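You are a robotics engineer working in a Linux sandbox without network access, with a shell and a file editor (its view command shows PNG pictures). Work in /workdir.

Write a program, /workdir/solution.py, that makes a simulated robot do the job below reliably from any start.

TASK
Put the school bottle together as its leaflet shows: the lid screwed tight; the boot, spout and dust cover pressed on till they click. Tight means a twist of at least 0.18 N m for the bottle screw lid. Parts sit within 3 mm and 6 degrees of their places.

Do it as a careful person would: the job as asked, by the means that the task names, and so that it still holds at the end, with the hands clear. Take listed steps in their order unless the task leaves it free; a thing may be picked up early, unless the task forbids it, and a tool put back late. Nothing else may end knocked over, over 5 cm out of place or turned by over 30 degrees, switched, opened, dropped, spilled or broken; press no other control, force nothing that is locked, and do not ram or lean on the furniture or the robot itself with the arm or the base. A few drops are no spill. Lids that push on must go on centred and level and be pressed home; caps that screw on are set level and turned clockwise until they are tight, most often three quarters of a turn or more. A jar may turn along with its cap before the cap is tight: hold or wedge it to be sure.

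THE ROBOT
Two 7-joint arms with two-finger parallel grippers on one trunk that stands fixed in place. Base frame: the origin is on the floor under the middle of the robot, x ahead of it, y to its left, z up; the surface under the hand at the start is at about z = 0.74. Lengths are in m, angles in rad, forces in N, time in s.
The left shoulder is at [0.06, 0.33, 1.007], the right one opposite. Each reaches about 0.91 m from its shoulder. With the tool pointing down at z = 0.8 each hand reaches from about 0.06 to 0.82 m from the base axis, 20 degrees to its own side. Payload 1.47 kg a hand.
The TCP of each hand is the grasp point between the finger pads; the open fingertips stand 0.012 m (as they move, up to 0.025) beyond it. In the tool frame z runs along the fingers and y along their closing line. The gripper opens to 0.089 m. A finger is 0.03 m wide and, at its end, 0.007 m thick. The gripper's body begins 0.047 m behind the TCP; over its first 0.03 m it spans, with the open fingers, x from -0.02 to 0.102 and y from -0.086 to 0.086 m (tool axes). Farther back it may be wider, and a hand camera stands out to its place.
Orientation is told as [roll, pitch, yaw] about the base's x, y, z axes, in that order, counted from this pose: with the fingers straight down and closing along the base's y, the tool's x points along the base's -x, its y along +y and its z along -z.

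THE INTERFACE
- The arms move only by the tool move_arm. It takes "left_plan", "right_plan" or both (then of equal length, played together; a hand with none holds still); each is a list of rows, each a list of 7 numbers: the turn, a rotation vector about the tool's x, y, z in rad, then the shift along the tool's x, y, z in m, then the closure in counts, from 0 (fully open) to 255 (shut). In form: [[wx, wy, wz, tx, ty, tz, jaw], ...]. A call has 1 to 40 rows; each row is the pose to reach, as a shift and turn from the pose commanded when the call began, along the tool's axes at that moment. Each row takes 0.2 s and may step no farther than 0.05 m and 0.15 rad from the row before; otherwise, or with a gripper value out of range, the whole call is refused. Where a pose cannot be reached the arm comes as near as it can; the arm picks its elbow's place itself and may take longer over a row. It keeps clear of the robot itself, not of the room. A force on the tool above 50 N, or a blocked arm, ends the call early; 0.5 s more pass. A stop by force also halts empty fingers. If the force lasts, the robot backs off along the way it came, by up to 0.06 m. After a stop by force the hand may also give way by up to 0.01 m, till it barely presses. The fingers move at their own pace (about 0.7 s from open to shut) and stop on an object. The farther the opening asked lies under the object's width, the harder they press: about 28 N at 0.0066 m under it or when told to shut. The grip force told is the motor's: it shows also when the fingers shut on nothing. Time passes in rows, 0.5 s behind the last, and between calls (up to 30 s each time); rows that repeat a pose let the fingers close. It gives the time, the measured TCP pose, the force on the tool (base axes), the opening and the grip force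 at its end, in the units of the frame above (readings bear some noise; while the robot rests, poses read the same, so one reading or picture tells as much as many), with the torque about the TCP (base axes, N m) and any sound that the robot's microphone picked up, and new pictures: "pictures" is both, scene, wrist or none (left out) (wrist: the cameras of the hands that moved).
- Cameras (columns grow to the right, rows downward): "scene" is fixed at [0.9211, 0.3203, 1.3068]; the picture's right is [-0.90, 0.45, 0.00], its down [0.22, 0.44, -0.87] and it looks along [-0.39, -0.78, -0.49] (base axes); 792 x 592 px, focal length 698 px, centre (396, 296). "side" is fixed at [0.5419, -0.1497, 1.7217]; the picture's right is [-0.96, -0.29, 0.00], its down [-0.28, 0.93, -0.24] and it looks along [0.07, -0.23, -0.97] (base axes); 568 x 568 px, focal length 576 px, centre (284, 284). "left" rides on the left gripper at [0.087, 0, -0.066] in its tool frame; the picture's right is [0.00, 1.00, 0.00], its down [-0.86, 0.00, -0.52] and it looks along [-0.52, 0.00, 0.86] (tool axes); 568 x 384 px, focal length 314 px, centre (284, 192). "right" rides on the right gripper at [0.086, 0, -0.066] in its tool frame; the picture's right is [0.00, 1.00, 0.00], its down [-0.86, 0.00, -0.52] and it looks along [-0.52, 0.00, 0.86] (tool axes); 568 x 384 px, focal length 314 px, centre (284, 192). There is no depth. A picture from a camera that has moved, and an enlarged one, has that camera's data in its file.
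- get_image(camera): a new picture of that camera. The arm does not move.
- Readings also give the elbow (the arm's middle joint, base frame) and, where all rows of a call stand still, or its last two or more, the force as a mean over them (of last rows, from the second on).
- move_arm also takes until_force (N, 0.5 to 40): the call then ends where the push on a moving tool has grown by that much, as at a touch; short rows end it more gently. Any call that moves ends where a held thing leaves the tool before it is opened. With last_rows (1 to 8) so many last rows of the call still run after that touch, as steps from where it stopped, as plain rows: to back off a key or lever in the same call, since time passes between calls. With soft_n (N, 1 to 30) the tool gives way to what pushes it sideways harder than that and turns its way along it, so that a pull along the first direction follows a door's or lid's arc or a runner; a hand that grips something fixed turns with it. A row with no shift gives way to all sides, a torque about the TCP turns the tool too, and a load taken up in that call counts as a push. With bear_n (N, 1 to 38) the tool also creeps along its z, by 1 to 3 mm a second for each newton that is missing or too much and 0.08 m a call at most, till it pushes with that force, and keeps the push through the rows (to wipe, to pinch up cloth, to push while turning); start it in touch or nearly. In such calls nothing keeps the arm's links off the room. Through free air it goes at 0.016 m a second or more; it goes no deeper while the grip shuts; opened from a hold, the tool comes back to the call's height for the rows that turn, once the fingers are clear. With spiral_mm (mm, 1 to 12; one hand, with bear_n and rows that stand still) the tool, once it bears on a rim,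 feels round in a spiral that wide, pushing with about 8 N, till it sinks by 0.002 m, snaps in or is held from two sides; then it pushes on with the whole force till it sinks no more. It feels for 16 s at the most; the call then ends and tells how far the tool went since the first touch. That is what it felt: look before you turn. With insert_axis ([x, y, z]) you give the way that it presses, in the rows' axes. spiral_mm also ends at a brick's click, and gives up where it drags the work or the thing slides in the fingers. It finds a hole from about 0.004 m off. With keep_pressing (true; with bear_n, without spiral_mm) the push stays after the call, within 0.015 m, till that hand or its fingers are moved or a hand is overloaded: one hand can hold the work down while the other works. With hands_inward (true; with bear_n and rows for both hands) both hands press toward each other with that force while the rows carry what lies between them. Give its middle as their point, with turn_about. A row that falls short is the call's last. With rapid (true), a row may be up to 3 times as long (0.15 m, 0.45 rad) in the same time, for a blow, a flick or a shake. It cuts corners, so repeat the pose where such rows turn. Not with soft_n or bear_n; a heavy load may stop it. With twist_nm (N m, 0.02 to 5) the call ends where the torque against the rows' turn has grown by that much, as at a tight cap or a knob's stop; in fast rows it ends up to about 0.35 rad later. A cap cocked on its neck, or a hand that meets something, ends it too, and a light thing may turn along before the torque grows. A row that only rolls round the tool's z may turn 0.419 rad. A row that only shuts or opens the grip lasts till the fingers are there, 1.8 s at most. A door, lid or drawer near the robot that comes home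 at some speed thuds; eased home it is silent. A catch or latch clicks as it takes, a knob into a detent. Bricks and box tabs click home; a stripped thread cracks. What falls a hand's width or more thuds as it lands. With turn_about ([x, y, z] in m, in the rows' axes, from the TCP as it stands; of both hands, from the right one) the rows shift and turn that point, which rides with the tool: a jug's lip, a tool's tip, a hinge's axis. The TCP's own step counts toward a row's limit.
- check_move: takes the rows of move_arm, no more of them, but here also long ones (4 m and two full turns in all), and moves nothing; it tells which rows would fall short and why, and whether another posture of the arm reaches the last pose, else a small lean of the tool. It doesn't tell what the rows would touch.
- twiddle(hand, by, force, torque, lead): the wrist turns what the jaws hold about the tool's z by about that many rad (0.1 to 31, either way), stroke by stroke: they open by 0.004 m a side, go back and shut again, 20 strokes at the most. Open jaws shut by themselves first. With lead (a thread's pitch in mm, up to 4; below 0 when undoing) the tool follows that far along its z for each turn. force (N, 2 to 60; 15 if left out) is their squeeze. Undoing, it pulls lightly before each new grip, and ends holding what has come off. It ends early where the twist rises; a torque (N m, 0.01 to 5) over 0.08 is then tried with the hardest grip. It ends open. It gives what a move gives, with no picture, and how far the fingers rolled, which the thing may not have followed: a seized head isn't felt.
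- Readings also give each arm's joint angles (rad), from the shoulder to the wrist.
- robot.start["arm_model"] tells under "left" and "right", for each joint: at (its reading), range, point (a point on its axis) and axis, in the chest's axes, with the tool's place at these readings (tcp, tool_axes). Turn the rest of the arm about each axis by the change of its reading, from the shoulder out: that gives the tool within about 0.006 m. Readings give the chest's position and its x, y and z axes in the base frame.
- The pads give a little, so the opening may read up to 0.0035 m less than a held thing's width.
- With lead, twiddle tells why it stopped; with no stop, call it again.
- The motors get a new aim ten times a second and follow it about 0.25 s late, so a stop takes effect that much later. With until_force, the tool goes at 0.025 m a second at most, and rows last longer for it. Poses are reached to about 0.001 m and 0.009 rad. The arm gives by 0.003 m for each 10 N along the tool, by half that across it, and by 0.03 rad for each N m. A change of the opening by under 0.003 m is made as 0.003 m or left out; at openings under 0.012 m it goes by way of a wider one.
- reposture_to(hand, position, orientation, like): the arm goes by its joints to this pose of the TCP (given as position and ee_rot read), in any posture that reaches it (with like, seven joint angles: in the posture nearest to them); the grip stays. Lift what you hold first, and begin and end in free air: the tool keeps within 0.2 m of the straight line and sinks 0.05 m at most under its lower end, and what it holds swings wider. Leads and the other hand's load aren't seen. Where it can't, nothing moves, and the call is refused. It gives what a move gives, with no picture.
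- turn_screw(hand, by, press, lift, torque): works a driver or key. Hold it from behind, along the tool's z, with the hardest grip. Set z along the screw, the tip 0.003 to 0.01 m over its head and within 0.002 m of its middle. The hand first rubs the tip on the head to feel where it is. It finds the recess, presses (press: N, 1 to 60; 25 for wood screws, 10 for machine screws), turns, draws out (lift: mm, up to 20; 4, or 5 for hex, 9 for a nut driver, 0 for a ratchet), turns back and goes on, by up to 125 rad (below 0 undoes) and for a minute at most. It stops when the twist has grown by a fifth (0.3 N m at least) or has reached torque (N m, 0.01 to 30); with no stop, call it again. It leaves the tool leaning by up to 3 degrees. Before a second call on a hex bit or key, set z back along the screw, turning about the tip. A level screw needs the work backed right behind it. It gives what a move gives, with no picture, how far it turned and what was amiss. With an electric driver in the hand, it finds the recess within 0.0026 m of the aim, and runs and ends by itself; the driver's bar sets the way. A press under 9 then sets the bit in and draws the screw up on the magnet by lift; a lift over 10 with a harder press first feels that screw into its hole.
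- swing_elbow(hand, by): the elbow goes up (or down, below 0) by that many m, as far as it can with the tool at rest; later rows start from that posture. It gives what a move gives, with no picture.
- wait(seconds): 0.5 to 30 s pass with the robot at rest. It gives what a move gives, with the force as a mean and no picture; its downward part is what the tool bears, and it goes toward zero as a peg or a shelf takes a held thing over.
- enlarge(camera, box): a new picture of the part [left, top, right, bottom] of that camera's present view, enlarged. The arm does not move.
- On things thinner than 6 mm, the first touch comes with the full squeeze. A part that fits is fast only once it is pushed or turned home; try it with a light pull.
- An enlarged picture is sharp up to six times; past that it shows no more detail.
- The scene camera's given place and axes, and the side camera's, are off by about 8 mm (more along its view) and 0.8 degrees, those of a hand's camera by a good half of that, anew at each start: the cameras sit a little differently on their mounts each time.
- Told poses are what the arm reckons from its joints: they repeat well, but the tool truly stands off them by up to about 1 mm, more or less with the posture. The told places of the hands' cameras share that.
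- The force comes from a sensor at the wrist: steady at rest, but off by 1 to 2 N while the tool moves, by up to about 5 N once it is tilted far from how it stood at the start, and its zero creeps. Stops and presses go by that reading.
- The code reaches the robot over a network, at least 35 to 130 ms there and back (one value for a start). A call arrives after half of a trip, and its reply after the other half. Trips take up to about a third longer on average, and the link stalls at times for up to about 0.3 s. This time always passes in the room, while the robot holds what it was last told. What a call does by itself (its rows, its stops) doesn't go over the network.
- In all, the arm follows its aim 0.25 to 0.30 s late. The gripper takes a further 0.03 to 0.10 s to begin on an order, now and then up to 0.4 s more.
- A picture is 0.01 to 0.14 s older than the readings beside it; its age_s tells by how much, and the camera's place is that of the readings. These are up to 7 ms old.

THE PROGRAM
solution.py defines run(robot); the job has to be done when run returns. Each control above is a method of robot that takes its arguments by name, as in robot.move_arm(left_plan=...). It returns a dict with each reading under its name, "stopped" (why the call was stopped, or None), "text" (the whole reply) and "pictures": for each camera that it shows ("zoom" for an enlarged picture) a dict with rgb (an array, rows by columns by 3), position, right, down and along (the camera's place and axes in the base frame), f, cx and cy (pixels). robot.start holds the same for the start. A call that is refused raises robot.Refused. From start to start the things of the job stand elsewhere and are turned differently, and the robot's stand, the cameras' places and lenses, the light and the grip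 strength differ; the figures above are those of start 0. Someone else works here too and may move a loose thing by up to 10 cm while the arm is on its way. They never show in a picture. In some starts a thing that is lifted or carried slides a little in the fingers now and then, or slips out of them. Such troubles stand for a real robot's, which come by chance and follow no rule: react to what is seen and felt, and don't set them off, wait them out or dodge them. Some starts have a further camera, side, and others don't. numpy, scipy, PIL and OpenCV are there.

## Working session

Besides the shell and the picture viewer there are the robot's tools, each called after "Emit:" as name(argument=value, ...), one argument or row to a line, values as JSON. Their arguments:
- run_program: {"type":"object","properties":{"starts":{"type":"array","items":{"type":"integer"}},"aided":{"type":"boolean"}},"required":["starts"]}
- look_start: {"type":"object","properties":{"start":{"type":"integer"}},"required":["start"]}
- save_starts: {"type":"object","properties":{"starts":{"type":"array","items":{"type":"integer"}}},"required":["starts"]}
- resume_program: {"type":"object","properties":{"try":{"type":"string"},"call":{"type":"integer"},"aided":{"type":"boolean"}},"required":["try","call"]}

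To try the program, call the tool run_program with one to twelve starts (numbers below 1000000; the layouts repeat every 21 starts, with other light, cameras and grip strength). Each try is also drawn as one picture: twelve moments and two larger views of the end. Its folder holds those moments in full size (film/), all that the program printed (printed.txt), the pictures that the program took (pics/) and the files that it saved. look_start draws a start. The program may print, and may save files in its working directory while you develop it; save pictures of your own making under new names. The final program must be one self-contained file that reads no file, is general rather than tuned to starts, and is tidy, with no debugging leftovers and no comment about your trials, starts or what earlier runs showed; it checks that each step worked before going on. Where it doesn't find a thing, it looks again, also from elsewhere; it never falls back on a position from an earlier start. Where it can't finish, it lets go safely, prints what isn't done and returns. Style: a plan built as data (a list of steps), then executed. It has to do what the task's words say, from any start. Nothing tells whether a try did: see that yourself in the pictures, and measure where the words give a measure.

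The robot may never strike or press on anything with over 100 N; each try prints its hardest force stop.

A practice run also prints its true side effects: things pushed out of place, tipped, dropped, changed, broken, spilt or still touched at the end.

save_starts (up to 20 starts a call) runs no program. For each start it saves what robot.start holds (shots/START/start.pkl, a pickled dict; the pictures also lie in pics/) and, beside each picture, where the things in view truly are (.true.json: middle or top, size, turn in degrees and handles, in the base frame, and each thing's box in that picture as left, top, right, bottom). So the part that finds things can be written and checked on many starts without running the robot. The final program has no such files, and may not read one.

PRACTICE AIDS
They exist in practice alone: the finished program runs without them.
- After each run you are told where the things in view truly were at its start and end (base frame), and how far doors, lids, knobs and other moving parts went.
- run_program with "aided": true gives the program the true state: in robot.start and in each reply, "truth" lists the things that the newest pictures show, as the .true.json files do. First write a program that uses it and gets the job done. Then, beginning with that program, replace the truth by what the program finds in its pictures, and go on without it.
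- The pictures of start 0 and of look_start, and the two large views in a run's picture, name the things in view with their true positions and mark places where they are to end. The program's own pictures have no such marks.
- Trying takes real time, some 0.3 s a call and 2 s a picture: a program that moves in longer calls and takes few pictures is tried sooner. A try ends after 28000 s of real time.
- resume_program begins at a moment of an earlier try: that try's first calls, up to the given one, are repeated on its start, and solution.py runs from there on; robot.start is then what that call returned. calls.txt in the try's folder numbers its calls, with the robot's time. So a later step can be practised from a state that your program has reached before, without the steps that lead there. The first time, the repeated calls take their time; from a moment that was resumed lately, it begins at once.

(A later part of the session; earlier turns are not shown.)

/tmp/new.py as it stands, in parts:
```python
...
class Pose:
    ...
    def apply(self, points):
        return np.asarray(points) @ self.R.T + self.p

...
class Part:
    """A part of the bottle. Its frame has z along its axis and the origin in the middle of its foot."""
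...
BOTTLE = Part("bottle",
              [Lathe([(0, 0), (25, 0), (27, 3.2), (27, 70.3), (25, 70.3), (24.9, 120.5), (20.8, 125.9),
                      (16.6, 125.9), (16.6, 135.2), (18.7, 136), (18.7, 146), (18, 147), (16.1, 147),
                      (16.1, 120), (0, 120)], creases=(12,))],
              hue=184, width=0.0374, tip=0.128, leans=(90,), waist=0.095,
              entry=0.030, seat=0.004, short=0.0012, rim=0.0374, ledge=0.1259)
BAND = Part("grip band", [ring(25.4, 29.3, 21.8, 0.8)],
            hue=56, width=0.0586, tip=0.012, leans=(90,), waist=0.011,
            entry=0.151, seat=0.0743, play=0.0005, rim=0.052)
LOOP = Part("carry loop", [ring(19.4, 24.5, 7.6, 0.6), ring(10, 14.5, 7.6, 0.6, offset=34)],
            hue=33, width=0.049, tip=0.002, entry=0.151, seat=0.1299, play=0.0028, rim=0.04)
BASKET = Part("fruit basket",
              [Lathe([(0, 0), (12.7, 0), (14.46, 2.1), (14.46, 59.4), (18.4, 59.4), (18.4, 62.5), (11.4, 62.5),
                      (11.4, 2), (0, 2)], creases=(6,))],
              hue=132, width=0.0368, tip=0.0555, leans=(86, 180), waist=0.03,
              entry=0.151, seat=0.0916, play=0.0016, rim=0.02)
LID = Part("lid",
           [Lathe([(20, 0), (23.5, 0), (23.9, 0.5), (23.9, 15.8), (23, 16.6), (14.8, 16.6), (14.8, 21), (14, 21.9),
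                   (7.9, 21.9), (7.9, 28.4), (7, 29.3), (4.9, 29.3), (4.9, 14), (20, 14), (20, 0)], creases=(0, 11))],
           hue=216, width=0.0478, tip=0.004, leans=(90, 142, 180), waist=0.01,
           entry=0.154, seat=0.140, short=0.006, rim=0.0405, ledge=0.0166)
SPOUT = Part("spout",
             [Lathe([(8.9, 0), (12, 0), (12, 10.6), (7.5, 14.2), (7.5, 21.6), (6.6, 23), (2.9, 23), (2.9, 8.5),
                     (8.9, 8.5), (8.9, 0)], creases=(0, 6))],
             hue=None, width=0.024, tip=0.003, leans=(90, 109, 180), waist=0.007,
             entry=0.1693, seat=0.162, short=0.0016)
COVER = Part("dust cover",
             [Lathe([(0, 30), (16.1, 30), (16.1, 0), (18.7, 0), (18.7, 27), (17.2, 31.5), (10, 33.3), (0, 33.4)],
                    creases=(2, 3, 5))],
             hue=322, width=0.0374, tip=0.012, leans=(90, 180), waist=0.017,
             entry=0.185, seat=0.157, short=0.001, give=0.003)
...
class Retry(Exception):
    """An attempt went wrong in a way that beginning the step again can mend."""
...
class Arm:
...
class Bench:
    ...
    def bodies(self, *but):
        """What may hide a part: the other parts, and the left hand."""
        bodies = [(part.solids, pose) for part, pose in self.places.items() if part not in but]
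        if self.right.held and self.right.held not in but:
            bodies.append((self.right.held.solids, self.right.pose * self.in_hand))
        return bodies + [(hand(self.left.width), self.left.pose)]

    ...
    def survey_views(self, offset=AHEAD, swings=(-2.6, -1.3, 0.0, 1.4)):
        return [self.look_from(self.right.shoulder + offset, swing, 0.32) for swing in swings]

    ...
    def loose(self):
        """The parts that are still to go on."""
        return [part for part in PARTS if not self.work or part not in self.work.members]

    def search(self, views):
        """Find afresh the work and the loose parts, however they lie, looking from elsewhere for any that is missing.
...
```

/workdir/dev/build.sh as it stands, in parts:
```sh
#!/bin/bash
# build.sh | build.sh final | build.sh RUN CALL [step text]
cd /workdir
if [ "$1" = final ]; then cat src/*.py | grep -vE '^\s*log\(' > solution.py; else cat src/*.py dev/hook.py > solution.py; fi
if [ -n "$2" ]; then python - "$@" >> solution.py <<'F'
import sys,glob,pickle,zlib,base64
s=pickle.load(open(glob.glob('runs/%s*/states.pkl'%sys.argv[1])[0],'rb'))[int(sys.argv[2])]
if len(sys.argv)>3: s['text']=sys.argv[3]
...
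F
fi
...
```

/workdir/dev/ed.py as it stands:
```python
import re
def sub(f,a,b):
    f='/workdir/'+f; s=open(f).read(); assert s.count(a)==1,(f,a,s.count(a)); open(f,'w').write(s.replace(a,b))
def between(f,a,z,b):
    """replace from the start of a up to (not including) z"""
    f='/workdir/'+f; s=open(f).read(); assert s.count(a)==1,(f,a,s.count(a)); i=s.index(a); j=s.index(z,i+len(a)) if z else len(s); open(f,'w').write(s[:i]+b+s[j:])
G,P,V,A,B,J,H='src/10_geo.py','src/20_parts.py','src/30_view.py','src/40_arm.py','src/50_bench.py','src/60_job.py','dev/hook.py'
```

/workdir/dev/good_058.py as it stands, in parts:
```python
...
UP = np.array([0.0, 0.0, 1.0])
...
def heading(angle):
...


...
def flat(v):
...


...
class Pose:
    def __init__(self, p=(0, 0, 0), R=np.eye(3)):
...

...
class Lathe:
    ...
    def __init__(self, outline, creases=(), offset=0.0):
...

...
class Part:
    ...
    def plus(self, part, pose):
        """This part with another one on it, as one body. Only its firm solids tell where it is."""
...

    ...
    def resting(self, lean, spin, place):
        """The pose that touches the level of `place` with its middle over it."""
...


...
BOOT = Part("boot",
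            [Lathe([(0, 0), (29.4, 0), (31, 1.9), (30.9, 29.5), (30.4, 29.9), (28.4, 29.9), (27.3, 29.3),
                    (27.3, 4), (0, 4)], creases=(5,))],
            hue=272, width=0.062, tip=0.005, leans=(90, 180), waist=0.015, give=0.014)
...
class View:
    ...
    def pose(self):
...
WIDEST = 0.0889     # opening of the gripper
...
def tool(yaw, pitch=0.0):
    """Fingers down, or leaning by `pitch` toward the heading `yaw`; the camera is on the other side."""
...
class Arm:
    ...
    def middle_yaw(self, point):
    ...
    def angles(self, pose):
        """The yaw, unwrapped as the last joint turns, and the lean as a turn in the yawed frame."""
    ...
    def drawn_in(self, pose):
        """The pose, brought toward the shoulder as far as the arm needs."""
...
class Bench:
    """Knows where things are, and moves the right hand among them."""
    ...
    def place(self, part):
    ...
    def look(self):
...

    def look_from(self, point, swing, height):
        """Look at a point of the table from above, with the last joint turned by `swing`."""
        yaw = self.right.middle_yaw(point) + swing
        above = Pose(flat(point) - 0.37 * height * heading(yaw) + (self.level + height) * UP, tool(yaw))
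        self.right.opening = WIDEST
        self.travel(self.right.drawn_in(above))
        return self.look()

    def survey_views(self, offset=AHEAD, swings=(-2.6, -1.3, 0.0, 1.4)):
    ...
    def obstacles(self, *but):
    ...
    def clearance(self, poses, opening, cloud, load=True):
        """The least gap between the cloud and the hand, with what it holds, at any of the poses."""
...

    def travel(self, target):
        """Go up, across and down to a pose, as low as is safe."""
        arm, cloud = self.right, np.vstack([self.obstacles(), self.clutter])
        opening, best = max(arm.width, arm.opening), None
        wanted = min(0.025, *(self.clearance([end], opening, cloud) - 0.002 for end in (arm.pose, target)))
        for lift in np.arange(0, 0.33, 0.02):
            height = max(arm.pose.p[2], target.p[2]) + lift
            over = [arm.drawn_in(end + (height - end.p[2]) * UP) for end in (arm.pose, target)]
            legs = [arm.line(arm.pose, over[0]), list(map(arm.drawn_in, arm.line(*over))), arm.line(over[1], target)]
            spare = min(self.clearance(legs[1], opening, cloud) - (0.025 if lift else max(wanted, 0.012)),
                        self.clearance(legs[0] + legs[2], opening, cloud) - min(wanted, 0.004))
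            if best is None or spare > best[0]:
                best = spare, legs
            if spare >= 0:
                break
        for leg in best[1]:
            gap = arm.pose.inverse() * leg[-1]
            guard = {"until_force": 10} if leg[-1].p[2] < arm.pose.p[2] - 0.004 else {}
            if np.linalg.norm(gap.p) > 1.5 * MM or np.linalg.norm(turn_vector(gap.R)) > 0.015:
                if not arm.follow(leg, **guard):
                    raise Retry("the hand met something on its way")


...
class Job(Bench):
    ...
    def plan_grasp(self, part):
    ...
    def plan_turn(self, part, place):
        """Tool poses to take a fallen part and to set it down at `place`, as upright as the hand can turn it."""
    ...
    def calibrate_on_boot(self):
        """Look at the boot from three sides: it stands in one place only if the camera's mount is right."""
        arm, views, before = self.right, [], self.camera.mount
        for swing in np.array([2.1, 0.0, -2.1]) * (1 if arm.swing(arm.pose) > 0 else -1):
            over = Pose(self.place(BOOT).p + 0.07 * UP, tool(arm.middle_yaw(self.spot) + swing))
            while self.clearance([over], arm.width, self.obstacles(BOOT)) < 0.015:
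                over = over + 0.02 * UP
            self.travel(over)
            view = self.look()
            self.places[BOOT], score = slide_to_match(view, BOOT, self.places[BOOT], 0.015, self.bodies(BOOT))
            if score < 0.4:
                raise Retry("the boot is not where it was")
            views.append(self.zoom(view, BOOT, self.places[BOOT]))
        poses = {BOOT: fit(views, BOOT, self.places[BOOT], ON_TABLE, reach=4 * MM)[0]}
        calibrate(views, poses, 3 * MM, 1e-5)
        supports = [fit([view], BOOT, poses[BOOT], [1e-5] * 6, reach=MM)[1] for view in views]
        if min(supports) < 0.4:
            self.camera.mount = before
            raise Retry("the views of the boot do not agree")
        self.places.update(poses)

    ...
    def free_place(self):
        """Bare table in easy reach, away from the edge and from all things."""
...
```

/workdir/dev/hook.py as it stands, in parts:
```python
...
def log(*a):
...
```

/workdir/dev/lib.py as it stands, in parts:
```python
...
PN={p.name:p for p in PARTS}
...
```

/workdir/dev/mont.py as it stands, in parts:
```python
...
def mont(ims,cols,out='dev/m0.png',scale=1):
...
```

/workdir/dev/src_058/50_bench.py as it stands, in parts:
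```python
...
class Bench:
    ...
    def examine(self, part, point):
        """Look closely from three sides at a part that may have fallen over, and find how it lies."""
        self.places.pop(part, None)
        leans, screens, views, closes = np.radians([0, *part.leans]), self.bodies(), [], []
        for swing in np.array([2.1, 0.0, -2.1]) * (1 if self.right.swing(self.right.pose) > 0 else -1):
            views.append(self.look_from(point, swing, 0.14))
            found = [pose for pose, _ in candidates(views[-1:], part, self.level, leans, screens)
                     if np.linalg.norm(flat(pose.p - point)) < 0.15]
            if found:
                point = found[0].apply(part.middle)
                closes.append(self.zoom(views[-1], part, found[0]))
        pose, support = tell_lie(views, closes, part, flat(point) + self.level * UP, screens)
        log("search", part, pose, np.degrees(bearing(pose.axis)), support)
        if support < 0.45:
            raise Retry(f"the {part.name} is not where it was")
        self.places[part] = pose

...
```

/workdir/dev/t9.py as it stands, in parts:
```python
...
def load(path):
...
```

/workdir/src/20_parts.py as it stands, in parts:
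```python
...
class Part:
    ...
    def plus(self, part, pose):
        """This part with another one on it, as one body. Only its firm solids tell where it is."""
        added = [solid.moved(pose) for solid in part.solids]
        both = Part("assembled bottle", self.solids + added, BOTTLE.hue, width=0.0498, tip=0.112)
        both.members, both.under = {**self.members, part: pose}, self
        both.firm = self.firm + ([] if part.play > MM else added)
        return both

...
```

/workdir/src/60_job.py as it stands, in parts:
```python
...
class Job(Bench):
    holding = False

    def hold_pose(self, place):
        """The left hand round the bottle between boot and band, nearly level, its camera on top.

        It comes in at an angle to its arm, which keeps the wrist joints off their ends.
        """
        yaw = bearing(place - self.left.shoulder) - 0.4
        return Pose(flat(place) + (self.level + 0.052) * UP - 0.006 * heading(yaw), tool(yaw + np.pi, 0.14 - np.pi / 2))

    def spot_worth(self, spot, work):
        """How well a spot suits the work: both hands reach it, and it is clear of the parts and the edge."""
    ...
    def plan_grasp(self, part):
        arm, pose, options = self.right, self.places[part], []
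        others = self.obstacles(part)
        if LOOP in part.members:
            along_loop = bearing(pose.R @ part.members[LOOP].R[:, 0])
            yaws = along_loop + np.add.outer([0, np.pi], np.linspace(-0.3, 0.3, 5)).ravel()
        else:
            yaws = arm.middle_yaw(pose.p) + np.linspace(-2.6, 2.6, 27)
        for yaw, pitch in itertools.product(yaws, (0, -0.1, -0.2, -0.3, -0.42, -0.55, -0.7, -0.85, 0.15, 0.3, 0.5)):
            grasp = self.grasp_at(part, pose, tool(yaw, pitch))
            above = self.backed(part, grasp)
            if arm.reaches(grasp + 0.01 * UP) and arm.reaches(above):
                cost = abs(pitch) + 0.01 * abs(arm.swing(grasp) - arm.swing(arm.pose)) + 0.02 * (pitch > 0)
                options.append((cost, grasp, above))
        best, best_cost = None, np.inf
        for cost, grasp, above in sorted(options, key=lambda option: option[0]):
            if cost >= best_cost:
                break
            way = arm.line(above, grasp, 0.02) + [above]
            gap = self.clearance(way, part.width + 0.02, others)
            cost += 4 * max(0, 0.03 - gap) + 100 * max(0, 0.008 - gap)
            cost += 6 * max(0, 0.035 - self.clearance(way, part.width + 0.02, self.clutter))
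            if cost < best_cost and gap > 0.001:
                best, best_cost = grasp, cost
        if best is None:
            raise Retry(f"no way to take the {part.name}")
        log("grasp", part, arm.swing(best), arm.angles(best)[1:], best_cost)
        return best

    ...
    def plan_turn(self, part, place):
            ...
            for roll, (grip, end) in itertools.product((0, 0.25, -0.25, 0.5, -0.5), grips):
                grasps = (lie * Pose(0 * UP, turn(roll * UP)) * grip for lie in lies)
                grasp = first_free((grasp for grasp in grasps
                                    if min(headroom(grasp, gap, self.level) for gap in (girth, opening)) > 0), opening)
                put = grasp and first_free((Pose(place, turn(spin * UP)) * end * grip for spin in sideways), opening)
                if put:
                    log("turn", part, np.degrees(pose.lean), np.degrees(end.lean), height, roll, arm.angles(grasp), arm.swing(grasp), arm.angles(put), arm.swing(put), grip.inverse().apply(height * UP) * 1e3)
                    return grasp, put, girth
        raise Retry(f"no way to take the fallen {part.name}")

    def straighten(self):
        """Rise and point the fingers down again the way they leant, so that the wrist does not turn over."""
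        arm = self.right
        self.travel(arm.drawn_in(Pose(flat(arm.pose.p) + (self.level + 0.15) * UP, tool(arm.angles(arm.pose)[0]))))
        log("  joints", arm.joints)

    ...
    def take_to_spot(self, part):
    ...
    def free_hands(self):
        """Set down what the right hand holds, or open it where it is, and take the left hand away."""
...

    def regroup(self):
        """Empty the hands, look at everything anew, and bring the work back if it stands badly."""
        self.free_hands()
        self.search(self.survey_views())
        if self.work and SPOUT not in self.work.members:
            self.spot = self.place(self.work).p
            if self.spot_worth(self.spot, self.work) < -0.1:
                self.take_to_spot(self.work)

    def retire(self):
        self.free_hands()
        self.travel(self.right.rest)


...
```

Emit:
run_program(
  starts=[30003],
)

```text
start 30003: the program ran to its end; ended at 766 s after 495 calls; force stops 0; side effects: none; picture: runs/063_start30003/film.png
truly, at the start (base frame, m): bottle boot middle [0.666, -0.389, 0.755], turned -139.0 degrees; grip band middle [0.663, -0.521, 0.751], turned -57.0 degrees; carry loop middle [0.437, -0.446, 0.744], turned -137.0 degrees; fruit basket insert middle [0.779, -0.366, 0.771], turned -6.0 degrees; school bottle middle [0.889, -0.255, 0.813], turned -131.0 degrees; bottle screw lid middle [0.557, -0.488, 0.755], turned -127.0 degrees; drinking spout middle [0.542, -0.272, 0.752], turned -168.0 degrees; dust cover middle [0.686, -0.285, 0.757], turned -115.0 degrees; green felt marker middle [0.302, -0.588, 0.748], turned -41.0 degrees; pink felt marker middle [0.338, -0.624, 0.748], turned -48.0 degrees; red felt marker middle [0.383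, -0.668, 0.748], turned -43.0 degrees; blue felt marker middle [0.419, -0.705, 0.748], turned -49.0 degrees; yellow marker cap middle [0.238, -0.691, 0.759], turned -45.0 degrees; purple marker cap middle [0.194, -0.648, 0.759], turned -45.0 degrees; red marker cap middle [0.154, -0.687, 0.759], turned -45.0 degrees; marker stand middle [0.265, -0.838, 0.762], turned -135.0 degrees
truly, at the end (base frame, m): bottle boot middle [0.646, -0.177, 0.755], turned -119.0 degrees; grip band middle [0.646, -0.176, 0.825], turned -28.0 degrees; carry loop middle [0.638, -0.184, 0.873], turned -137.0 degrees; fruit basket insert middle [0.647, -0.176, 0.862], turned 20.0 degrees; school bottle middle [0.646, -0.177, 0.818], turned -119.0 degrees; bottle screw lid middle [0.646, -0.177, 0.895], turned -101.0 degrees; drinking spout middle [0.646, -0.177, 0.914], turned -157.0 degrees; dust cover middle [0.646, -0.177, 0.914], turned -105.0 degrees; green felt marker middle [0.302, -0.588, 0.748], turned -41.0 degrees; packed supply bin middle [0.673, 0.43, 0.906], turned -51.0 degrees; pink felt marker middle [0.338, -0.624, 0.748], turned -48.0 degrees; red felt marker middle [0.383, -0.668, 0.748], turned -43.0 degrees; backpack middle [0.632, 0.379, 0.796], turned 135.0 degrees
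done
```

```bash
cd /workdir; ls runs/062_start30003/pics | grep png | tail -85 | tr '\n' ' '; cat runs/062_start30003/pics/$(ls runs/062_start30003/pics | grep json | tail -1) | head -c 700; echo; sed -n 335,475p runs/062_start30003/calls.txt | awk '{printf "%s:%s:%s ", $1,$2,substr($4,1,3)}'; grep '==' runs/063_start30003/log.txt | cut -c1-80
```

```text
254_right.png 257_right.png 262_right.png 266_right.png 267_zoom.png 274_right.png 275_zoom.png 279_right.png 280_zoom.png 284_right.png 285_zoom.png 290_right.png 291_zoom.png 298_right.png 299_zoom.png 300_zoom.png 309_right.png 314_right.png 315_zoom.png 319_right.png 320_zoom.png 325_right.png 326_zoom.png 337_right.png 338_zoom.png 339_zoom.png 347_right.png 352_right.png 353_zoom.png 363_right.png 364_zoom.png 369_right.png 370_zoom.png 417_right.png 418_zoom.png 427_right.png 428_zoom.png 432_right.png 433_zoom.png 448_right.png 451_right.png 454_right.png 457_right.png 462_right.png 473_right.png 476_right.png 479_right.png 482_right.png 487_right.png 498_right.png 501_right.png 504_right.png 507_right.png 512_right.png 523_right.png 526_right.png 529_right.png 532_right.png 537_right.png 548_right.png 551_right.png 554_right.png 557_right.png 561_right.png 565_right.png 569_right.png 573_right.png 574_zoom.png 586_right.png 589_right.png 592_right.png 595_right.png 600_right.png 604_right.png 608_right.png 612_right.png 613_zoom.png 625_right.png 628_right.png 631_right.png 634_right.png 639_right.png 640_zoom.png 644_right.png 645_zoom.png {"position": [0.6505, -0.0914, 0.9415], "right": [0.996, -0.0897, -0.003], "down": [-0.0751, -0.85, 0.5213], "along": [-0.0493, -0.5189, -0.8534], "f": 387.6, "cx": 300.7, "cy": 146.9, "age_s": 0.051}
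335:555.2:mov 336:556.3:mov 337:557.5:mov 338:558.7:mov 339:559.9:mov 340:568.1:mov 341:575.9:mov 342:583.4:mov 343:584.6:mov 344:585.6:mov 345:589.4:mov 346:593.2:mov 347:596.4:mov 348:597.5:mov 349:598.5:mov 350:599.5:mov 351:600.5:mov 352:608.3:mov 353:616.1:mov 354:623.4:mov 355:624.4:mov 356:625.4:mov 357:629.0:mov 358:632.6:mov 359:636.1:mov 360:637.1:mov 361:638.1:mov 362:639.1:mov 363:640.1:mov 364:648.0:mov 365:649.6:mov 366:650.6:mov 367:651.6:mov 368:652.7:mov 369:653.7:mov 370:654.7:mov 371:655.9:mov 372:656.9:mov 373:657.9:mov 374:657.9:get 375:659.2:enl 376:661.9:mov 377:663.9:mov 378:665.9:mov 379:669.9:mov 380:670.7:mov 381:673.3:mov 382:679.1:mov 383:680.2:mov 384:680.2:get 385:680.6:enl 386:681.5:mov 387:684.1:mov 388:685.1:mov 389:685.2:get 390:685.5:enl 391:686.6:mov 392:687.7:mov 393:688.7:mov 394:689.9:mov 395:690.7:mov 396:693.1:mov 397:694.4:mov 398:695.7:mov 399:696.7:mov 400:698.2:mov 401:701.8:mov 402:703.8:mov 403:704.8:mov 404:704.9:get 405:707.7:mov 406:708.7:mov 407:708.8:get 408:711.7:mov 409:712.7:mov 410:712.8:get 411:715.9:mov 412:716.9:mov 413:716.9:get 414:748.1:mov 415:752.5:mov 416:753.5:mov 417:753.6:get 418:755.8:mov 419:759.3:mov 420:760.1:mov 421:761.1:mov 422:762.9:mov 423:763.7:mov 424:769.3:rep 425:771.1:mov 426:772.8:mov 427:773.8:mov 428:773.9:get 429:776.8:mov 430:777.8:mov 431:777.9:get 432:780.7:mov 433:781.8:mov 434:781.8:get 435:784.9:mov 436:785.9:mov 437:786.0:get 438:817.1:mov 439:821.4:mov 440:822.4:mov 441:822.5:get 442:824.6:mov 443:828.1:mov 444:828.9:mov 445:830.0:mov 446:831.8:mov 447:832.6:mov 448:838.0:rep 449:839.8:mov 450:841.5:mov 451:842.5:mov 452:842.6:get 453:845.4:mov 454:846.5:mov 455:846.5:get 456:849.4:mov 457:850.4:mov 458:850.5:get 459:853.5:mov 460:854.5:mov 461:854.6:get 462:885.6:mov 463:890.1:mov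 464:891.1:mov 465:891.1:get 466:893.2:mov 467:896.8:mov 468:897.6:mov 469:898.6:mov 470:900.4:mov 471:901.2:mov 472:906.6:rep 473:908.3:mov 474:910.0:mov 475:911.0:mov   0/0   == find the parts and a clear spot [-0.97 -0.42 0.33 2.34 0.14 1.20 2.43
 16/4   == feel the height of the table [-0.48 0.69 1.17 1.16 -0.63 1.65 -0.87]
 22/4   == stand the boot on the clear spot [-0.18 0.66 0.54 1.64 -0.39 0.95 2.2
 41/8   == check the camera against the boot [-0.17 0.69 0.52 1.65 -0.42 0.91 2.
 56/14  == set the bottle in the boot [-0.56 1.03 1.15 1.58 -0.99 1.22 -1.56]
 97/24  == press the bottle into the boot [-0.44 0.69 0.97 1.48 -0.59 1.28 0.11]
123/28  == slide the grip band down the bottle [-0.44 0.69 0.96 1.48 -0.58 1.27 
179/38  == lay the carry loop round the neck [-0.49 0.76 1.07 1.46 -0.68 1.32 -0
212/48  == hang the fruit basket in the mouth [-0.44 0.72 0.99 1.46 -0.60 1.30 -
270/58  == set the lid on the neck [-0.53 0.83 1.18 1.45 -0.77 1.38 -2.04]
304/68  == hold the bottle and screw the lid tight [-0.53 0.81 1.19 1.42 -0.75 1
365/74  == let go of the bottle [-0.37 0.64 0.87 1.44 -0.49 1.29 -0.32]
370/74  == set the spout on the lid [-0.37 0.64 0.87 1.44 -0.49 1.29 -0.32]
410/84  == press the spout home [-0.42 0.69 0.99 1.39 -0.58 1.37 -1.12]
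433/88  == set the dust cover over the spout [-0.41 0.68 0.97 1.40 -0.56 1.36 -1
467/98  == press the dust cover home [-0.38 0.64 0.92 1.39 -0.52 1.35 -0.91]
489/102 == take the hands clear [-0.36 0.64 0.89 1.39 -0.50 1.35 -0.91]
```

```bash
cd /workdir; cat dev/mont.py; python - <<'F'
import sys,json,cv2,numpy as np
sys.path.insert(0,'dev')
from mont import mont
d='runs/062_start30003/pics/'
ks=['448_right','451_right','454_right','457_right','462_right','512_right','557_right','561_right','565_right','569_right','573_right','574_zoom']
for k in ks:
    j=json.load(open(d+k+'.json')); print(k,j['position'],j['along'])
mont([cv2.imread(d+k+'.png')[...,::-1].copy() for k in ks],3,scale=.8)
F
```

```text
import sys,glob
from PIL import Image
def mont(ims,cols,out='dev/m0.png',scale=1):
    ims=[Image.open(i).convert('RGB') if isinstance(i,str) else Image.fromarray(i) for i in ims]
    w,h=int(ims[0].width*scale),int(ims[0].height*scale)
    W=Image.new('RGB',(w*cols,h*((len(ims)+cols-1)//cols)))
    for k,i in enumerate(ims): W.paste(i.resize((w,h),Image.LANCZOS),(w*(k%cols),h*(k//cols)))
    W.save(out)
if __name__=='__main__': mont(sys.argv[3:],int(sys.argv[1]),scale=float(sys.argv[2]))
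448_right [0.4443, -0.4358, 1.126] [0.4483, 0.2679, -0.8528]
451_right [0.6757, -0.5283, 1.1249] [-0.1435, 0.4987, -0.8548]
454_right [0.7702, -0.3303, 1.1272] [-0.516, -0.003, -0.8567]
457_right [0.6546, -0.1294, 1.128] [-0.0871, -0.5075, -0.8572]
462_right [0.6502, -0.0921, 1.0338] [-0.0527, -0.5155, -0.8552]
512_right [0.6491, -0.091, 1.0342] [-0.0544, -0.5135, -0.8563]
557_right [0.6556, -0.1287, 1.1257] [-0.0844, -0.5121, -0.8548]
561_right [0.6557, 0.0074, 1.1267] [-0.1535, -0.4941, -0.8558]
565_right [0.7343, -0.3287, 1.1276] [-0.3107, 0.4121, -0.8565]
569_right [0.7025, -0.2383, 1.0341] [-0.3689, 0.3655, -0.8546]
573_right [0.5674, -0.3739, 0.9468] [0.1919, 0.4818, -0.855]
574_zoom [0.5674, -0.3739, 0.9468] [0.1919, 0.4818, -0.855]
```

View /workdir/dev/m0.png

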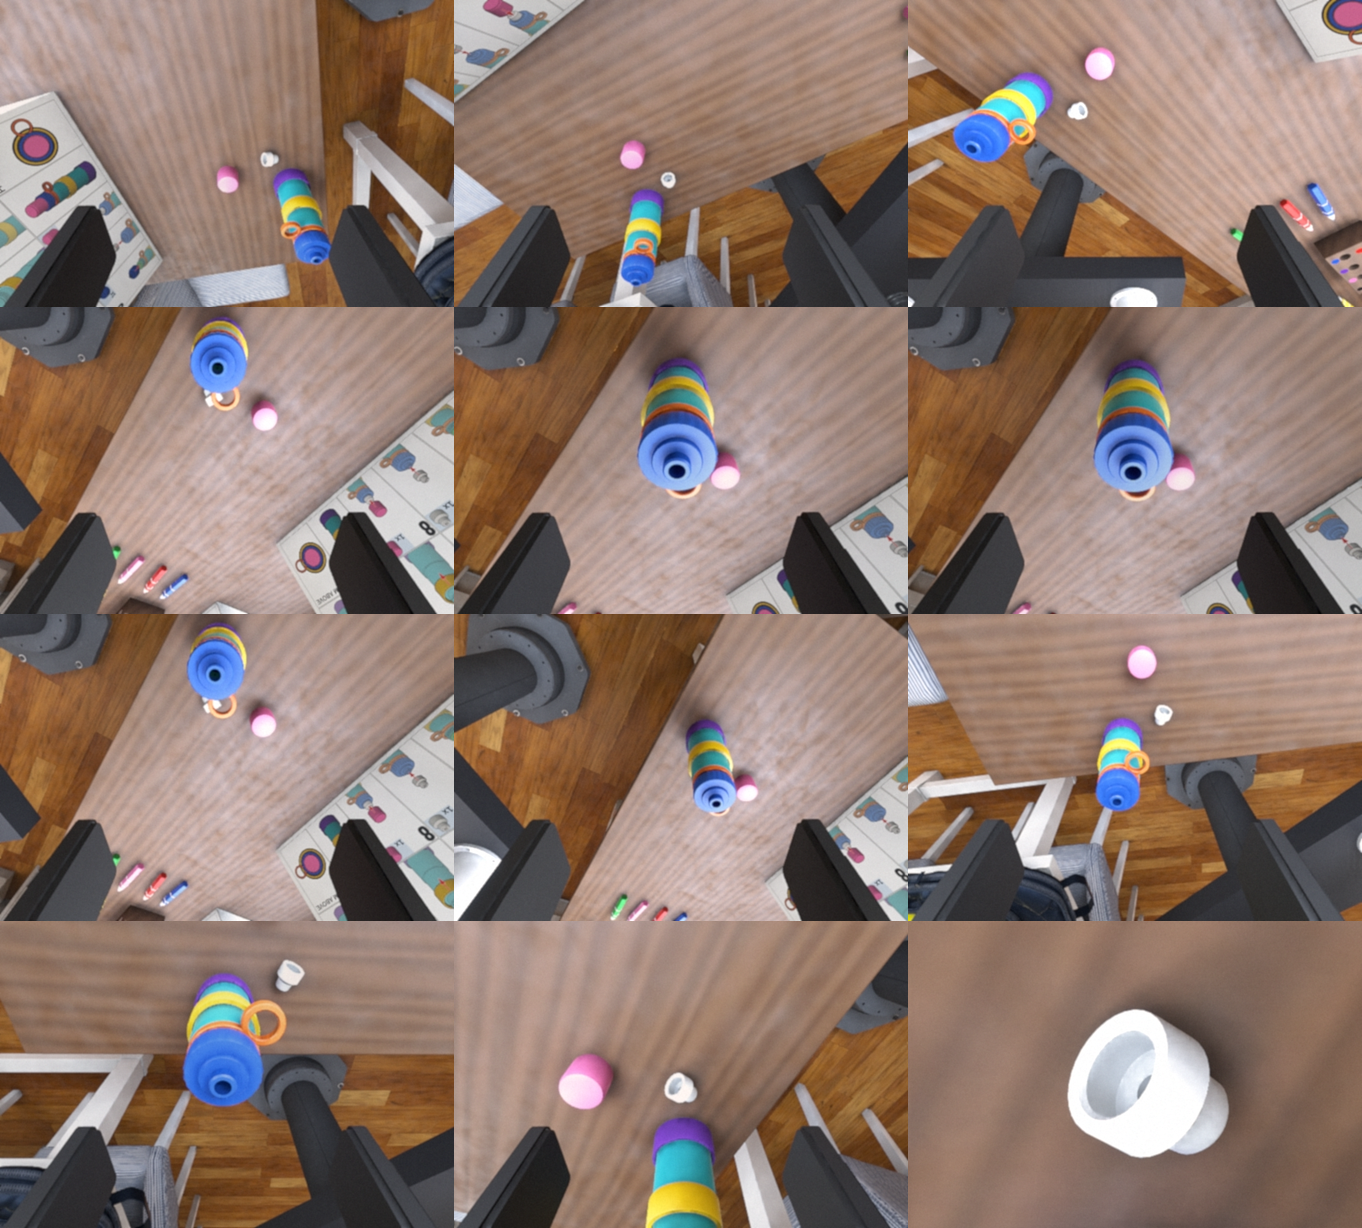

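```bash
cd /workdir; cat dev/drop.py; cat dev/t9.py; python - <<'F'
import sys,json,cv2,numpy as np
sys.path.insert(0,'dev')
from mont import mont
d='runs/062_start30003/pics/'
ks=['634_right','639_right','640_zoom','644_right','645_zoom','612_right']
for k in ks:
    j=json.load(open(d+k+'.json')); print(k,j['position'],j['along'])
mont([cv2.imread(d+k+'.png')[...,::-1].copy() for k in ks],3,scale=.7)
F
```

```text
def _drop(job,part,pitch,height):
    arm=job.right
    job.pick(part)
    place=job.free_place()
    yaw=arm.middle_yaw(place)+_RNG.choice([-1,1])*_RNG.uniform(1.2,1.9)
    job.travel(Pose(place+height*UP,tool(yaw,-pitch)))
    arm.grip(WIDEST); arm.held=None
    job.robot.wait(seconds=3)
    job.straighten()
    job.regroup()
    job.set_upright(part)
_RNG=np.random.default_rng(5)
ATTEMPTS=1
def _try(job,*a):
    try: _drop(job,*a)
    except (Retry,job.robot.Refused) as e:
        log('RETRY',str(e)); job.regroup()
        try: job.set_upright(a[0])
        except (Retry,job.robot.Refused) as e: log('RETRY',str(e)); job.regroup()
_D=lambda *a:('drop %s'%a[0].name,_try,*a)
PLAN[2:]=[_D(SPOUT,1.3,.07),_D(BAND,1.45,.06),_D(BOOT,1.45,.065),_D(COVER,1.2,.09),_D(LID,1.2,.1),_D(SPOUT,.6,.15),_D(LOOP,.3,.2)]
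# which lying poses of the bottle can be planned for
import sys,pickle,glob,time,importlib.util,numpy as np
def load(path):
    sp=importlib.util.spec_from_file_location('m',path); m=importlib.util.module_from_spec(sp); sys.modules['m']=m; sp.loader.exec_module(m); return m
st=pickle.load(open('runs/057_start7741/states.pkl','rb'))[54]
class R: start=st['start']; Refused=Exception
for path in sys.argv[1:]:
    m=load(path); m.log=lambda *a:None
    j=m.Job.__new__(m.Job); m.Bench.__init__(j,R); vars(j).update(st['plain']); j.left.pose=m.Pose(j.left.shoulder+[.3,-.08,.08],m.tool(.5))
    part=m.BOTTLE; print(path)
    for r in (.68,.72,.76,.80,.84,.88,.92):
        row=[]; t=time.time()
        for a in range(0,181,30):
            c=m.flat(j.right.shoulder)+r*m.heading(.15)+j.level*m.UP
            j.places={part:part.resting(np.pi/2,.15+np.radians(a),c)}
            try: g=j.plan_turn(part,np.array([.55,-.33,j.level])); row.append('ok')
            except m.Retry: row.append('--')
        print(r,*row,'%.0fs'%(time.time()-t))
634_right [0.6546, -0.1291, 1.1265] [-0.0807, -0.5082, -0.8575]
639_right [0.649, -0.0917, 1.0289] [-0.0453, -0.5174, -0.8545]
640_zoom [0.649, -0.0917, 1.0289] [-0.0453, -0.5174, -0.8545]
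644_right [0.6505, -0.0913, 0.9415] [-0.0493, -0.519, -0.8533]
645_zoom [0.6505, -0.0914, 0.9415] [-0.0493, -0.5189, -0.8534]
612_right [0.5645, -0.3739, 0.9465] [0.1862, 0.4826, -0.8558]
```

View /workdir/dev/m0.png

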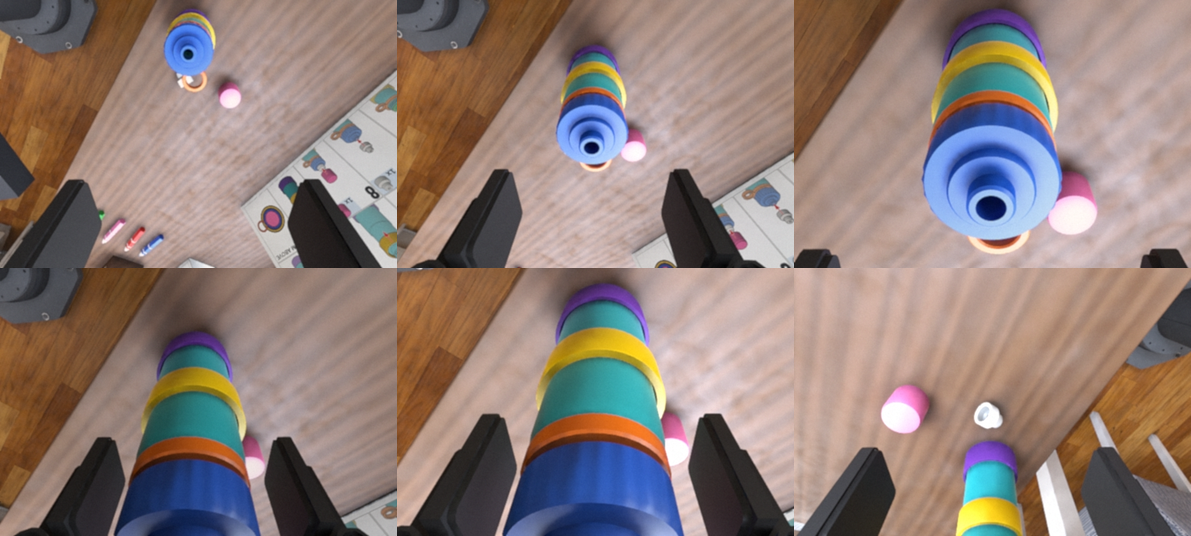

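```bash
cd /workdir; cat > solution.py <<'F'
def run(robot):
    print({k:v for k,v in robot.start.items() if k.startswith('right') or k in('stopped','heard','time_s')})
    r=robot.move_arm(right_plan=[[0,0,0,0,0,0,255*(1-0.0378/0.0889)]]*2)
    print({k:v for k,v in r.items() if k.startswith('right') or k in('stopped','heard','time_s')})
    for k in range(4):
        r=robot.move_arm(right_plan=[[0,0,0,0,0,-.012,255*(1-0.0378/0.0889)]])
        print({k:v for k,v in r.items() if k in('right_position','right_wrist_force','right_gripper_width','right_gripper_force','stopped','heard','time_s')})
F
```

```text
(no output)
```

Emit:
resume_program(
  try="062_start30003",
  call=595,
)

```text
start 30003: the program ran to its end; ended at 1294 s after 5 calls; force stops 0; side effects: kid loop is still touched; kid lid is still touched; picture: runs/064_start30003/film.png
truly, at the start (base frame, m): bottle boot middle [0.666, -0.389, 0.755], turned -139.0 degrees; grip band middle [0.663, -0.521, 0.751], turned -57.0 degrees; carry loop middle [0.437, -0.446, 0.744], turned -137.0 degrees; fruit basket insert middle [0.779, -0.366, 0.771], turned -6.0 degrees; school bottle middle [0.889, -0.255, 0.813], turned -131.0 degrees; bottle screw lid middle [0.557, -0.488, 0.755], turned -127.0 degrees; drinking spout middle [0.542, -0.272, 0.752], turned -168.0 degrees; dust cover middle [0.686, -0.285, 0.757], turned -115.0 degrees; green felt marker middle [0.302, -0.588, 0.748], turned -41.0 degrees; pink felt marker middle [0.338, -0.624, 0.748], turned -48.0 degrees; red felt marker middle [0.383, -0.668, 0.748], turned -43.0 degrees; blue felt marker middle [0.419, -0.705, 0.748], turned -49.0 degrees; yellow marker cap middle [0.238, -0.691, 0.759],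 turned -45.0 degrees; purple marker cap middle [0.194, -0.648, 0.759], turned -45.0 degrees; red marker cap middle [0.154, -0.687, 0.759], turned -45.0 degrees; marker stand middle [0.265, -0.838, 0.762], turned -135.0 degrees
truly, at the end (base frame, m): bottle boot middle [0.641, -0.174, 0.778], turned -117.0 degrees; grip band middle [0.641, -0.172, 0.848], turned -25.0 degrees; carry loop middle [0.64, -0.184, 0.896], turned -91.0 degrees; fruit basket insert middle [0.642, -0.173, 0.886], turned 0.0 degrees; school bottle middle [0.641, -0.173, 0.841], turned -120.0 degrees; bottle screw lid middle [0.641, -0.172, 0.918], turned 155.0 degrees; drinking spout middle [0.614, -0.242, 0.751], turned -159.0 degrees; dust cover middle [0.686, -0.285, 0.757], turned -115.0 degrees; packed supply bin middle [0.673, 0.43, 0.906], turned -51.0 degrees; school bottle leaflet middle [0.901, -0.506, 0.873], turned -134.0 degrees; backpack middle [0.632, 0.379, 0.796], turned 135.0 degrees
{'stopped': None, 'time_s': 1289.4, 'right_position': [0.6412, -0.1781, 0.8754], 'right_ee_rot': [-0.002, 0.0, -1.662], 'right_wrist_force': [-0.1, -0.3, -0.3], 'right_mean force': [0.01, -0.46, -0.38], 'right_moment': [0.04, 0.07, -0.02], 'right_gripper_width': 0.0492, 'right_gripper_force': 27.6, 'right_joint angles': [-0.586, 0.988, 1.271, 1.529, -0.958, 1.347, -0.7], 'right_elbow': [0.2989, -0.4278, 1.1548], "right joints allow a turn about the tool's z of": [4.189, -2.443]}
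{'stopped': None, 'time_s': 1290.4, 'right_position': [0.6412, -0.1781, 0.8754], 'right_ee_rot': [-0.002, 0.0, -1.662], 'right_wrist_force': [0.1, -0.4, 0.0], 'right_mean force': [-0.01, -0.39, -0.11], 'right_moment': [0.05, 0.08, -0.02], 'right_gripper_width': 0.0492, 'right_gripper_force': 28.1, 'right_joint angles': [-0.586, 0.988, 1.271, 1.529, -0.958, 1.347, -0.7], 'right_elbow': [0.2989, -0.4278, 1.1548], "right joints allow a turn about the tool's z of": [4.189, -2.443]}
{'stopped': None, 'time_s': 1291.2, 'right_position': [0.6414, -0.1787, 0.8865], 'right_wrist_force': [0.2, -0.5, -2.0], 'right_gripper_width': 0.0492, 'right_gripper_force': 27.8}
{'stopped': None, 'time_s': 1292.1, 'right_position': [0.6412, -0.1788, 0.8992], 'right_wrist_force': [0.2, -0.4, -0.9], 'right_gripper_width': 0.0492, 'right_gripper_force': 0.2}
{'stopped': None, 'time_s': 1292.9, 'right_position': [0.6413, -0.1781, 0.9112], 'right_wrist_force': [0.1, -0.6, -1.9], 'right_gripper_width': 0.0475, 'right_gripper_force': 24.4}
{'stopped': None, 'time_s': 1293.7, 'right_position': [0.6409, -0.1785, 0.9232], 'right_wrist_force': [0.1, -0.4, -2.0], 'right_gripper_width': 0.0475, 'right_gripper_force': 24.6}
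```

```bash
cd /workdir; cp dev/good_058.py solution.py; cd dev; python - <<'F'
from ed import *
sub(B,'''    def look_from(self, point, swing, height):
        """Look at a point of the table from above, with the last joint turned by `swing`."""
        yaw = self.right.middle_yaw(point) + swing
        above = Pose(flat(point) - 0.37 * height * heading(yaw) + (self.level + height) * UP, tool(yaw))
        self.right.opening = WIDEST
        self.travel(self.right.drawn_in(above))
        return self.look()
''','''    def look_from(self, point, swing, height):
        """Look at a point of the table from `height` or more, with the last joint turned by `swing`."""
        yaw = self.right.middle_yaw(point) + swing
        self.right.opening = WIDEST
        back = UP - 0.37 * heading(yaw)
        self.travel(self.cleared(Pose(flat(point) + self.level * UP + height * back, tool(yaw)), back))
        return self.look()
''')
sub(B,'''    def travel(self, target):''','''    def cleared(self, pose, direction=UP):
        """The first pose along a direction that is in reach and keeps the hand clear of all things."""
        arm, cloud = self.right, np.vstack([self.obstacles(), self.clutter])
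        for distance in np.arange(0, 0.25, 0.01):
            moved = arm.drawn_in(pose + distance * direction)
            if self.clearance([moved], max(arm.width, arm.opening), cloud) > 0.02:
                break
        return moved

    def travel(self, target):''')
sub(J,'''self.travel(arm.drawn_in(Pose(flat(arm.pose.p) + (self.level + 0.15) * UP, tool(arm.angles(arm.pose)[0]))))''','''self.travel(self.cleared(Pose(flat(arm.pose.p) + (self.level + 0.15) * UP, tool(arm.angles(arm.pose)[0]))))''')
sub(J,'''            over = Pose(self.place(BOOT).p + 0.07 * UP, tool(arm.middle_yaw(self.spot) + swing))
            while self.clearance([over], arm.width, self.obstacles(BOOT)) < 0.015:
                over = over + 0.02 * UP
            self.travel(over)
''','''            self.travel(self.cleared(Pose(self.place(BOOT).p + 0.08 * UP, tool(arm.middle_yaw(self.spot) + swing))))
''')
F
cd ..; cat > dev/t14.py <<'F'
# fallen parts beside the work: can they be planned for?
import sys; sys.path.insert(0,'dev')
from lib import *
from multiprocessing import Pool
S=pickle.load(open('runs/063_start30003/states.pkl','rb'))
def job(call):
    st=S[call]
    class R: start=st['start']; Refused=Exception
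    j=Job.__new__(Job); Bench.__init__(j,R); vars(j).update(st['plain']); j.left.pose=Pose(j.left.shoulder+[.3,-.08,.08],tool(.5))
    N=dict(PN)
    for k,(n,p,Rr) in enumerate(st['work'] or []): j.work=j.work.plus(N[n],Pose(p,Rr)) if k else N[n]
    N[j.work.name]=j.work; j.places={N[k]:Pose(*v) for k,v in st['places'].items()}
    return j
def one(a):
    call,part,lean,d,ang,spin=a; part=PN[part]; j=job(call)
    j.places[part]=part.resting(np.radians(lean),spin,j.places[j.work].p+d*heading(ang))
    try:
        if lean: j.plan_turn(part,j.free_place())
        else: j.plan_grasp(part)
        return 1
    except Retry: return 0
if __name__=='__main__':
  rng=np.random.default_rng(0)
  with Pool(8) as P:
    for call,part,lean in((370,'spout',109),(370,'spout',180),(370,'spout',0),(433,'dust cover',90),(433,'dust cover',180),(270,'lid',180),(212,'fruit basket',86),(179,'carry loop',0)):
        t=time.time()
        print(part,lean,*['%.2f:%d'%(d,sum(P.map(one,[(call,part,lean,d,*rng.uniform(0,6.28,2)) for _ in range(8)]))) for d in(.055,.07,.09,.12,.16)],'%.0fs'%(time.time()-t),flush=True)
F
nproc; OMP_NUM_THREADS=1 timeout 550 python dev/t14.py
```

```text
2
spout 109 0.06:2 0.07:3 0.09:8 0.12:6 0.16:8 26s
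```

```bash
cd /workdir; pkill -f t14.py; cd dev; python - <<'F'
from ed import *
sub(B,'''        self.places.pop(part, None)
        leans, screens, views, closes = np.radians([0, *part.leans]), self.bodies(), [], []
''','''        leans, screens, views, closes = np.radians([0, *part.leans]), self.bodies(part), [], []
''')
sub(P,'''        both = Part("assembled bottle", self.solids + added, BOTTLE.hue, width=0.0498, tip=0.112)
''','''        width, tip = (LID.width, LID.seat + LID.tip) if LID in self.members else (0.0498, 0.112)
        both = Part("assembled bottle", self.solids + added, BOTTLE.hue, width, tip)
''')
sub(J,'''    holding = False

''','''    holding = False     # whether the left hand is at the bottle
    hemmed_in = False   # whether the hand has found no way to a part

''')
sub(J,'''        if best is None:
            raise Retry(f"no way to take the {part.name}")''','''        if best is None:
            self.hemmed_in = True
            raise Retry(f"no way to take the {part.name}")''')
sub(J,'''        raise Retry(f"no way to take the fallen {part.name}")''','''        self.hemmed_in = True
        raise Retry(f"no way to take the fallen {part.name}")''')
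between(J,'''    def regroup(self):''','''    def retire''','''    def regroup(self):
        """Empty the hands, look at everything anew, and move the work if it stands badly or in the way."""
        self.free_hands()
        self.search(self.survey_views())
        if self.work:
            hemmed_in, self.hemmed_in, self.spot = self.hemmed_in, False, self.place(self.work).p
            nearest = min((np.linalg.norm(flat(self.places[part].apply(part.middle) - self.spot)) - part.size
                           for part in self.loose() if part in self.places), default=1)
            stands_badly = SPOUT not in self.work.members and self.spot_worth(self.spot, self.work) < -0.1
            if stands_badly or hemmed_in and nearest < 0.12:
                self.take_to_spot(self.work)

''')
F
cat > chaos.py <<'F'

# practice only: lets go of held parts at random moments, to exercise the recovery
_RNG=np.random.default_rng(int(abs(_time.time())*1000)%100000)
_LEFT={q.name:int(_RNG.integers(0,6)) for q in _RNG.choice([BAND,LOOP,BASKET,LID,SPOUT,COVER,BOTTLE],2,replace=False,p=[.12,.1,.14,.16,.2,.18,.1])}
_play=Arm.play
def _chaos(arm,poses,loaded=False,**o):
    name=arm.held and arm.held.name
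    if name in _LEFT and not loaded and np.linalg.norm(poses[-1].p-arm.pose.p)>.004:
        _LEFT[name]-=1
        if _LEFT[name]<1:
            del _LEFT[name]; k=int(_RNG.integers(0,len(poses)))
            if k: _play(arm,poses[:k],**o)
            op=arm.opening; arm.opening=min(WIDEST,arm.held.width+.008); log('LETGO',name,arm.pose)
            _play(arm,[arm.pose]); arm.opening=op; poses=poses[k:]
    _play(arm,poses,loaded,**o)
Arm.play=_chaos
F
cd ..; dev/build.sh; cat dev/chaos.py >> solution.py; cat dev/sum.py dev/sm.sh
```

```text
 1757 89000 solution.py
import json,glob,pickle,numpy as np
from PIL import Image
N=["school bottle","bottle boot","grip band","carry loop","fruit basket insert","bottle screw lid","drinking spout","dust cover"]
for s in range(20):
    th={}
    vis={}
    for f in glob.glob(f'shots/{s}/pics/*.true.json'):
        cam=f.split('_')[1].split('.')[0]
        for t in json.load(open(f))['things']:
            th[t['name']]=t; vis.setdefault(t['name'],[]).append(cam[:2])
    st=pickle.load(open(f'shots/{s}/start.pkl','rb'))
    print('start',s,'L',st['left_position'],'R',st['right_position'],list(st['pictures']), 'scene',np.round(st['pictures']['scene']['position'],2))
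    for n in N:
        if n in th:
            t=th[n];print('   ',n.ljust(20),t['centre'],t['size'],t['yaw'],t['tilt'],t['foot_top_z'],vis[n])
        else: print('   ',n,'MISSING')
    print('    others:',[n for n in th if n not in N])
#!/bin/bash
# sm.sh RUN : the odd lines of each log
for d in /workdir/runs/$1*; do echo "## $d $(tail -n1 $d/log.txt)"; grep -E "RETRY|Traceback|File|!|mount|spot \[|screwed|perched|  seen${2:+|$2}" $d/log.txt | grep -vE 'heard: snap$|torque grew' | cut -c1-${3:-210}; done
```

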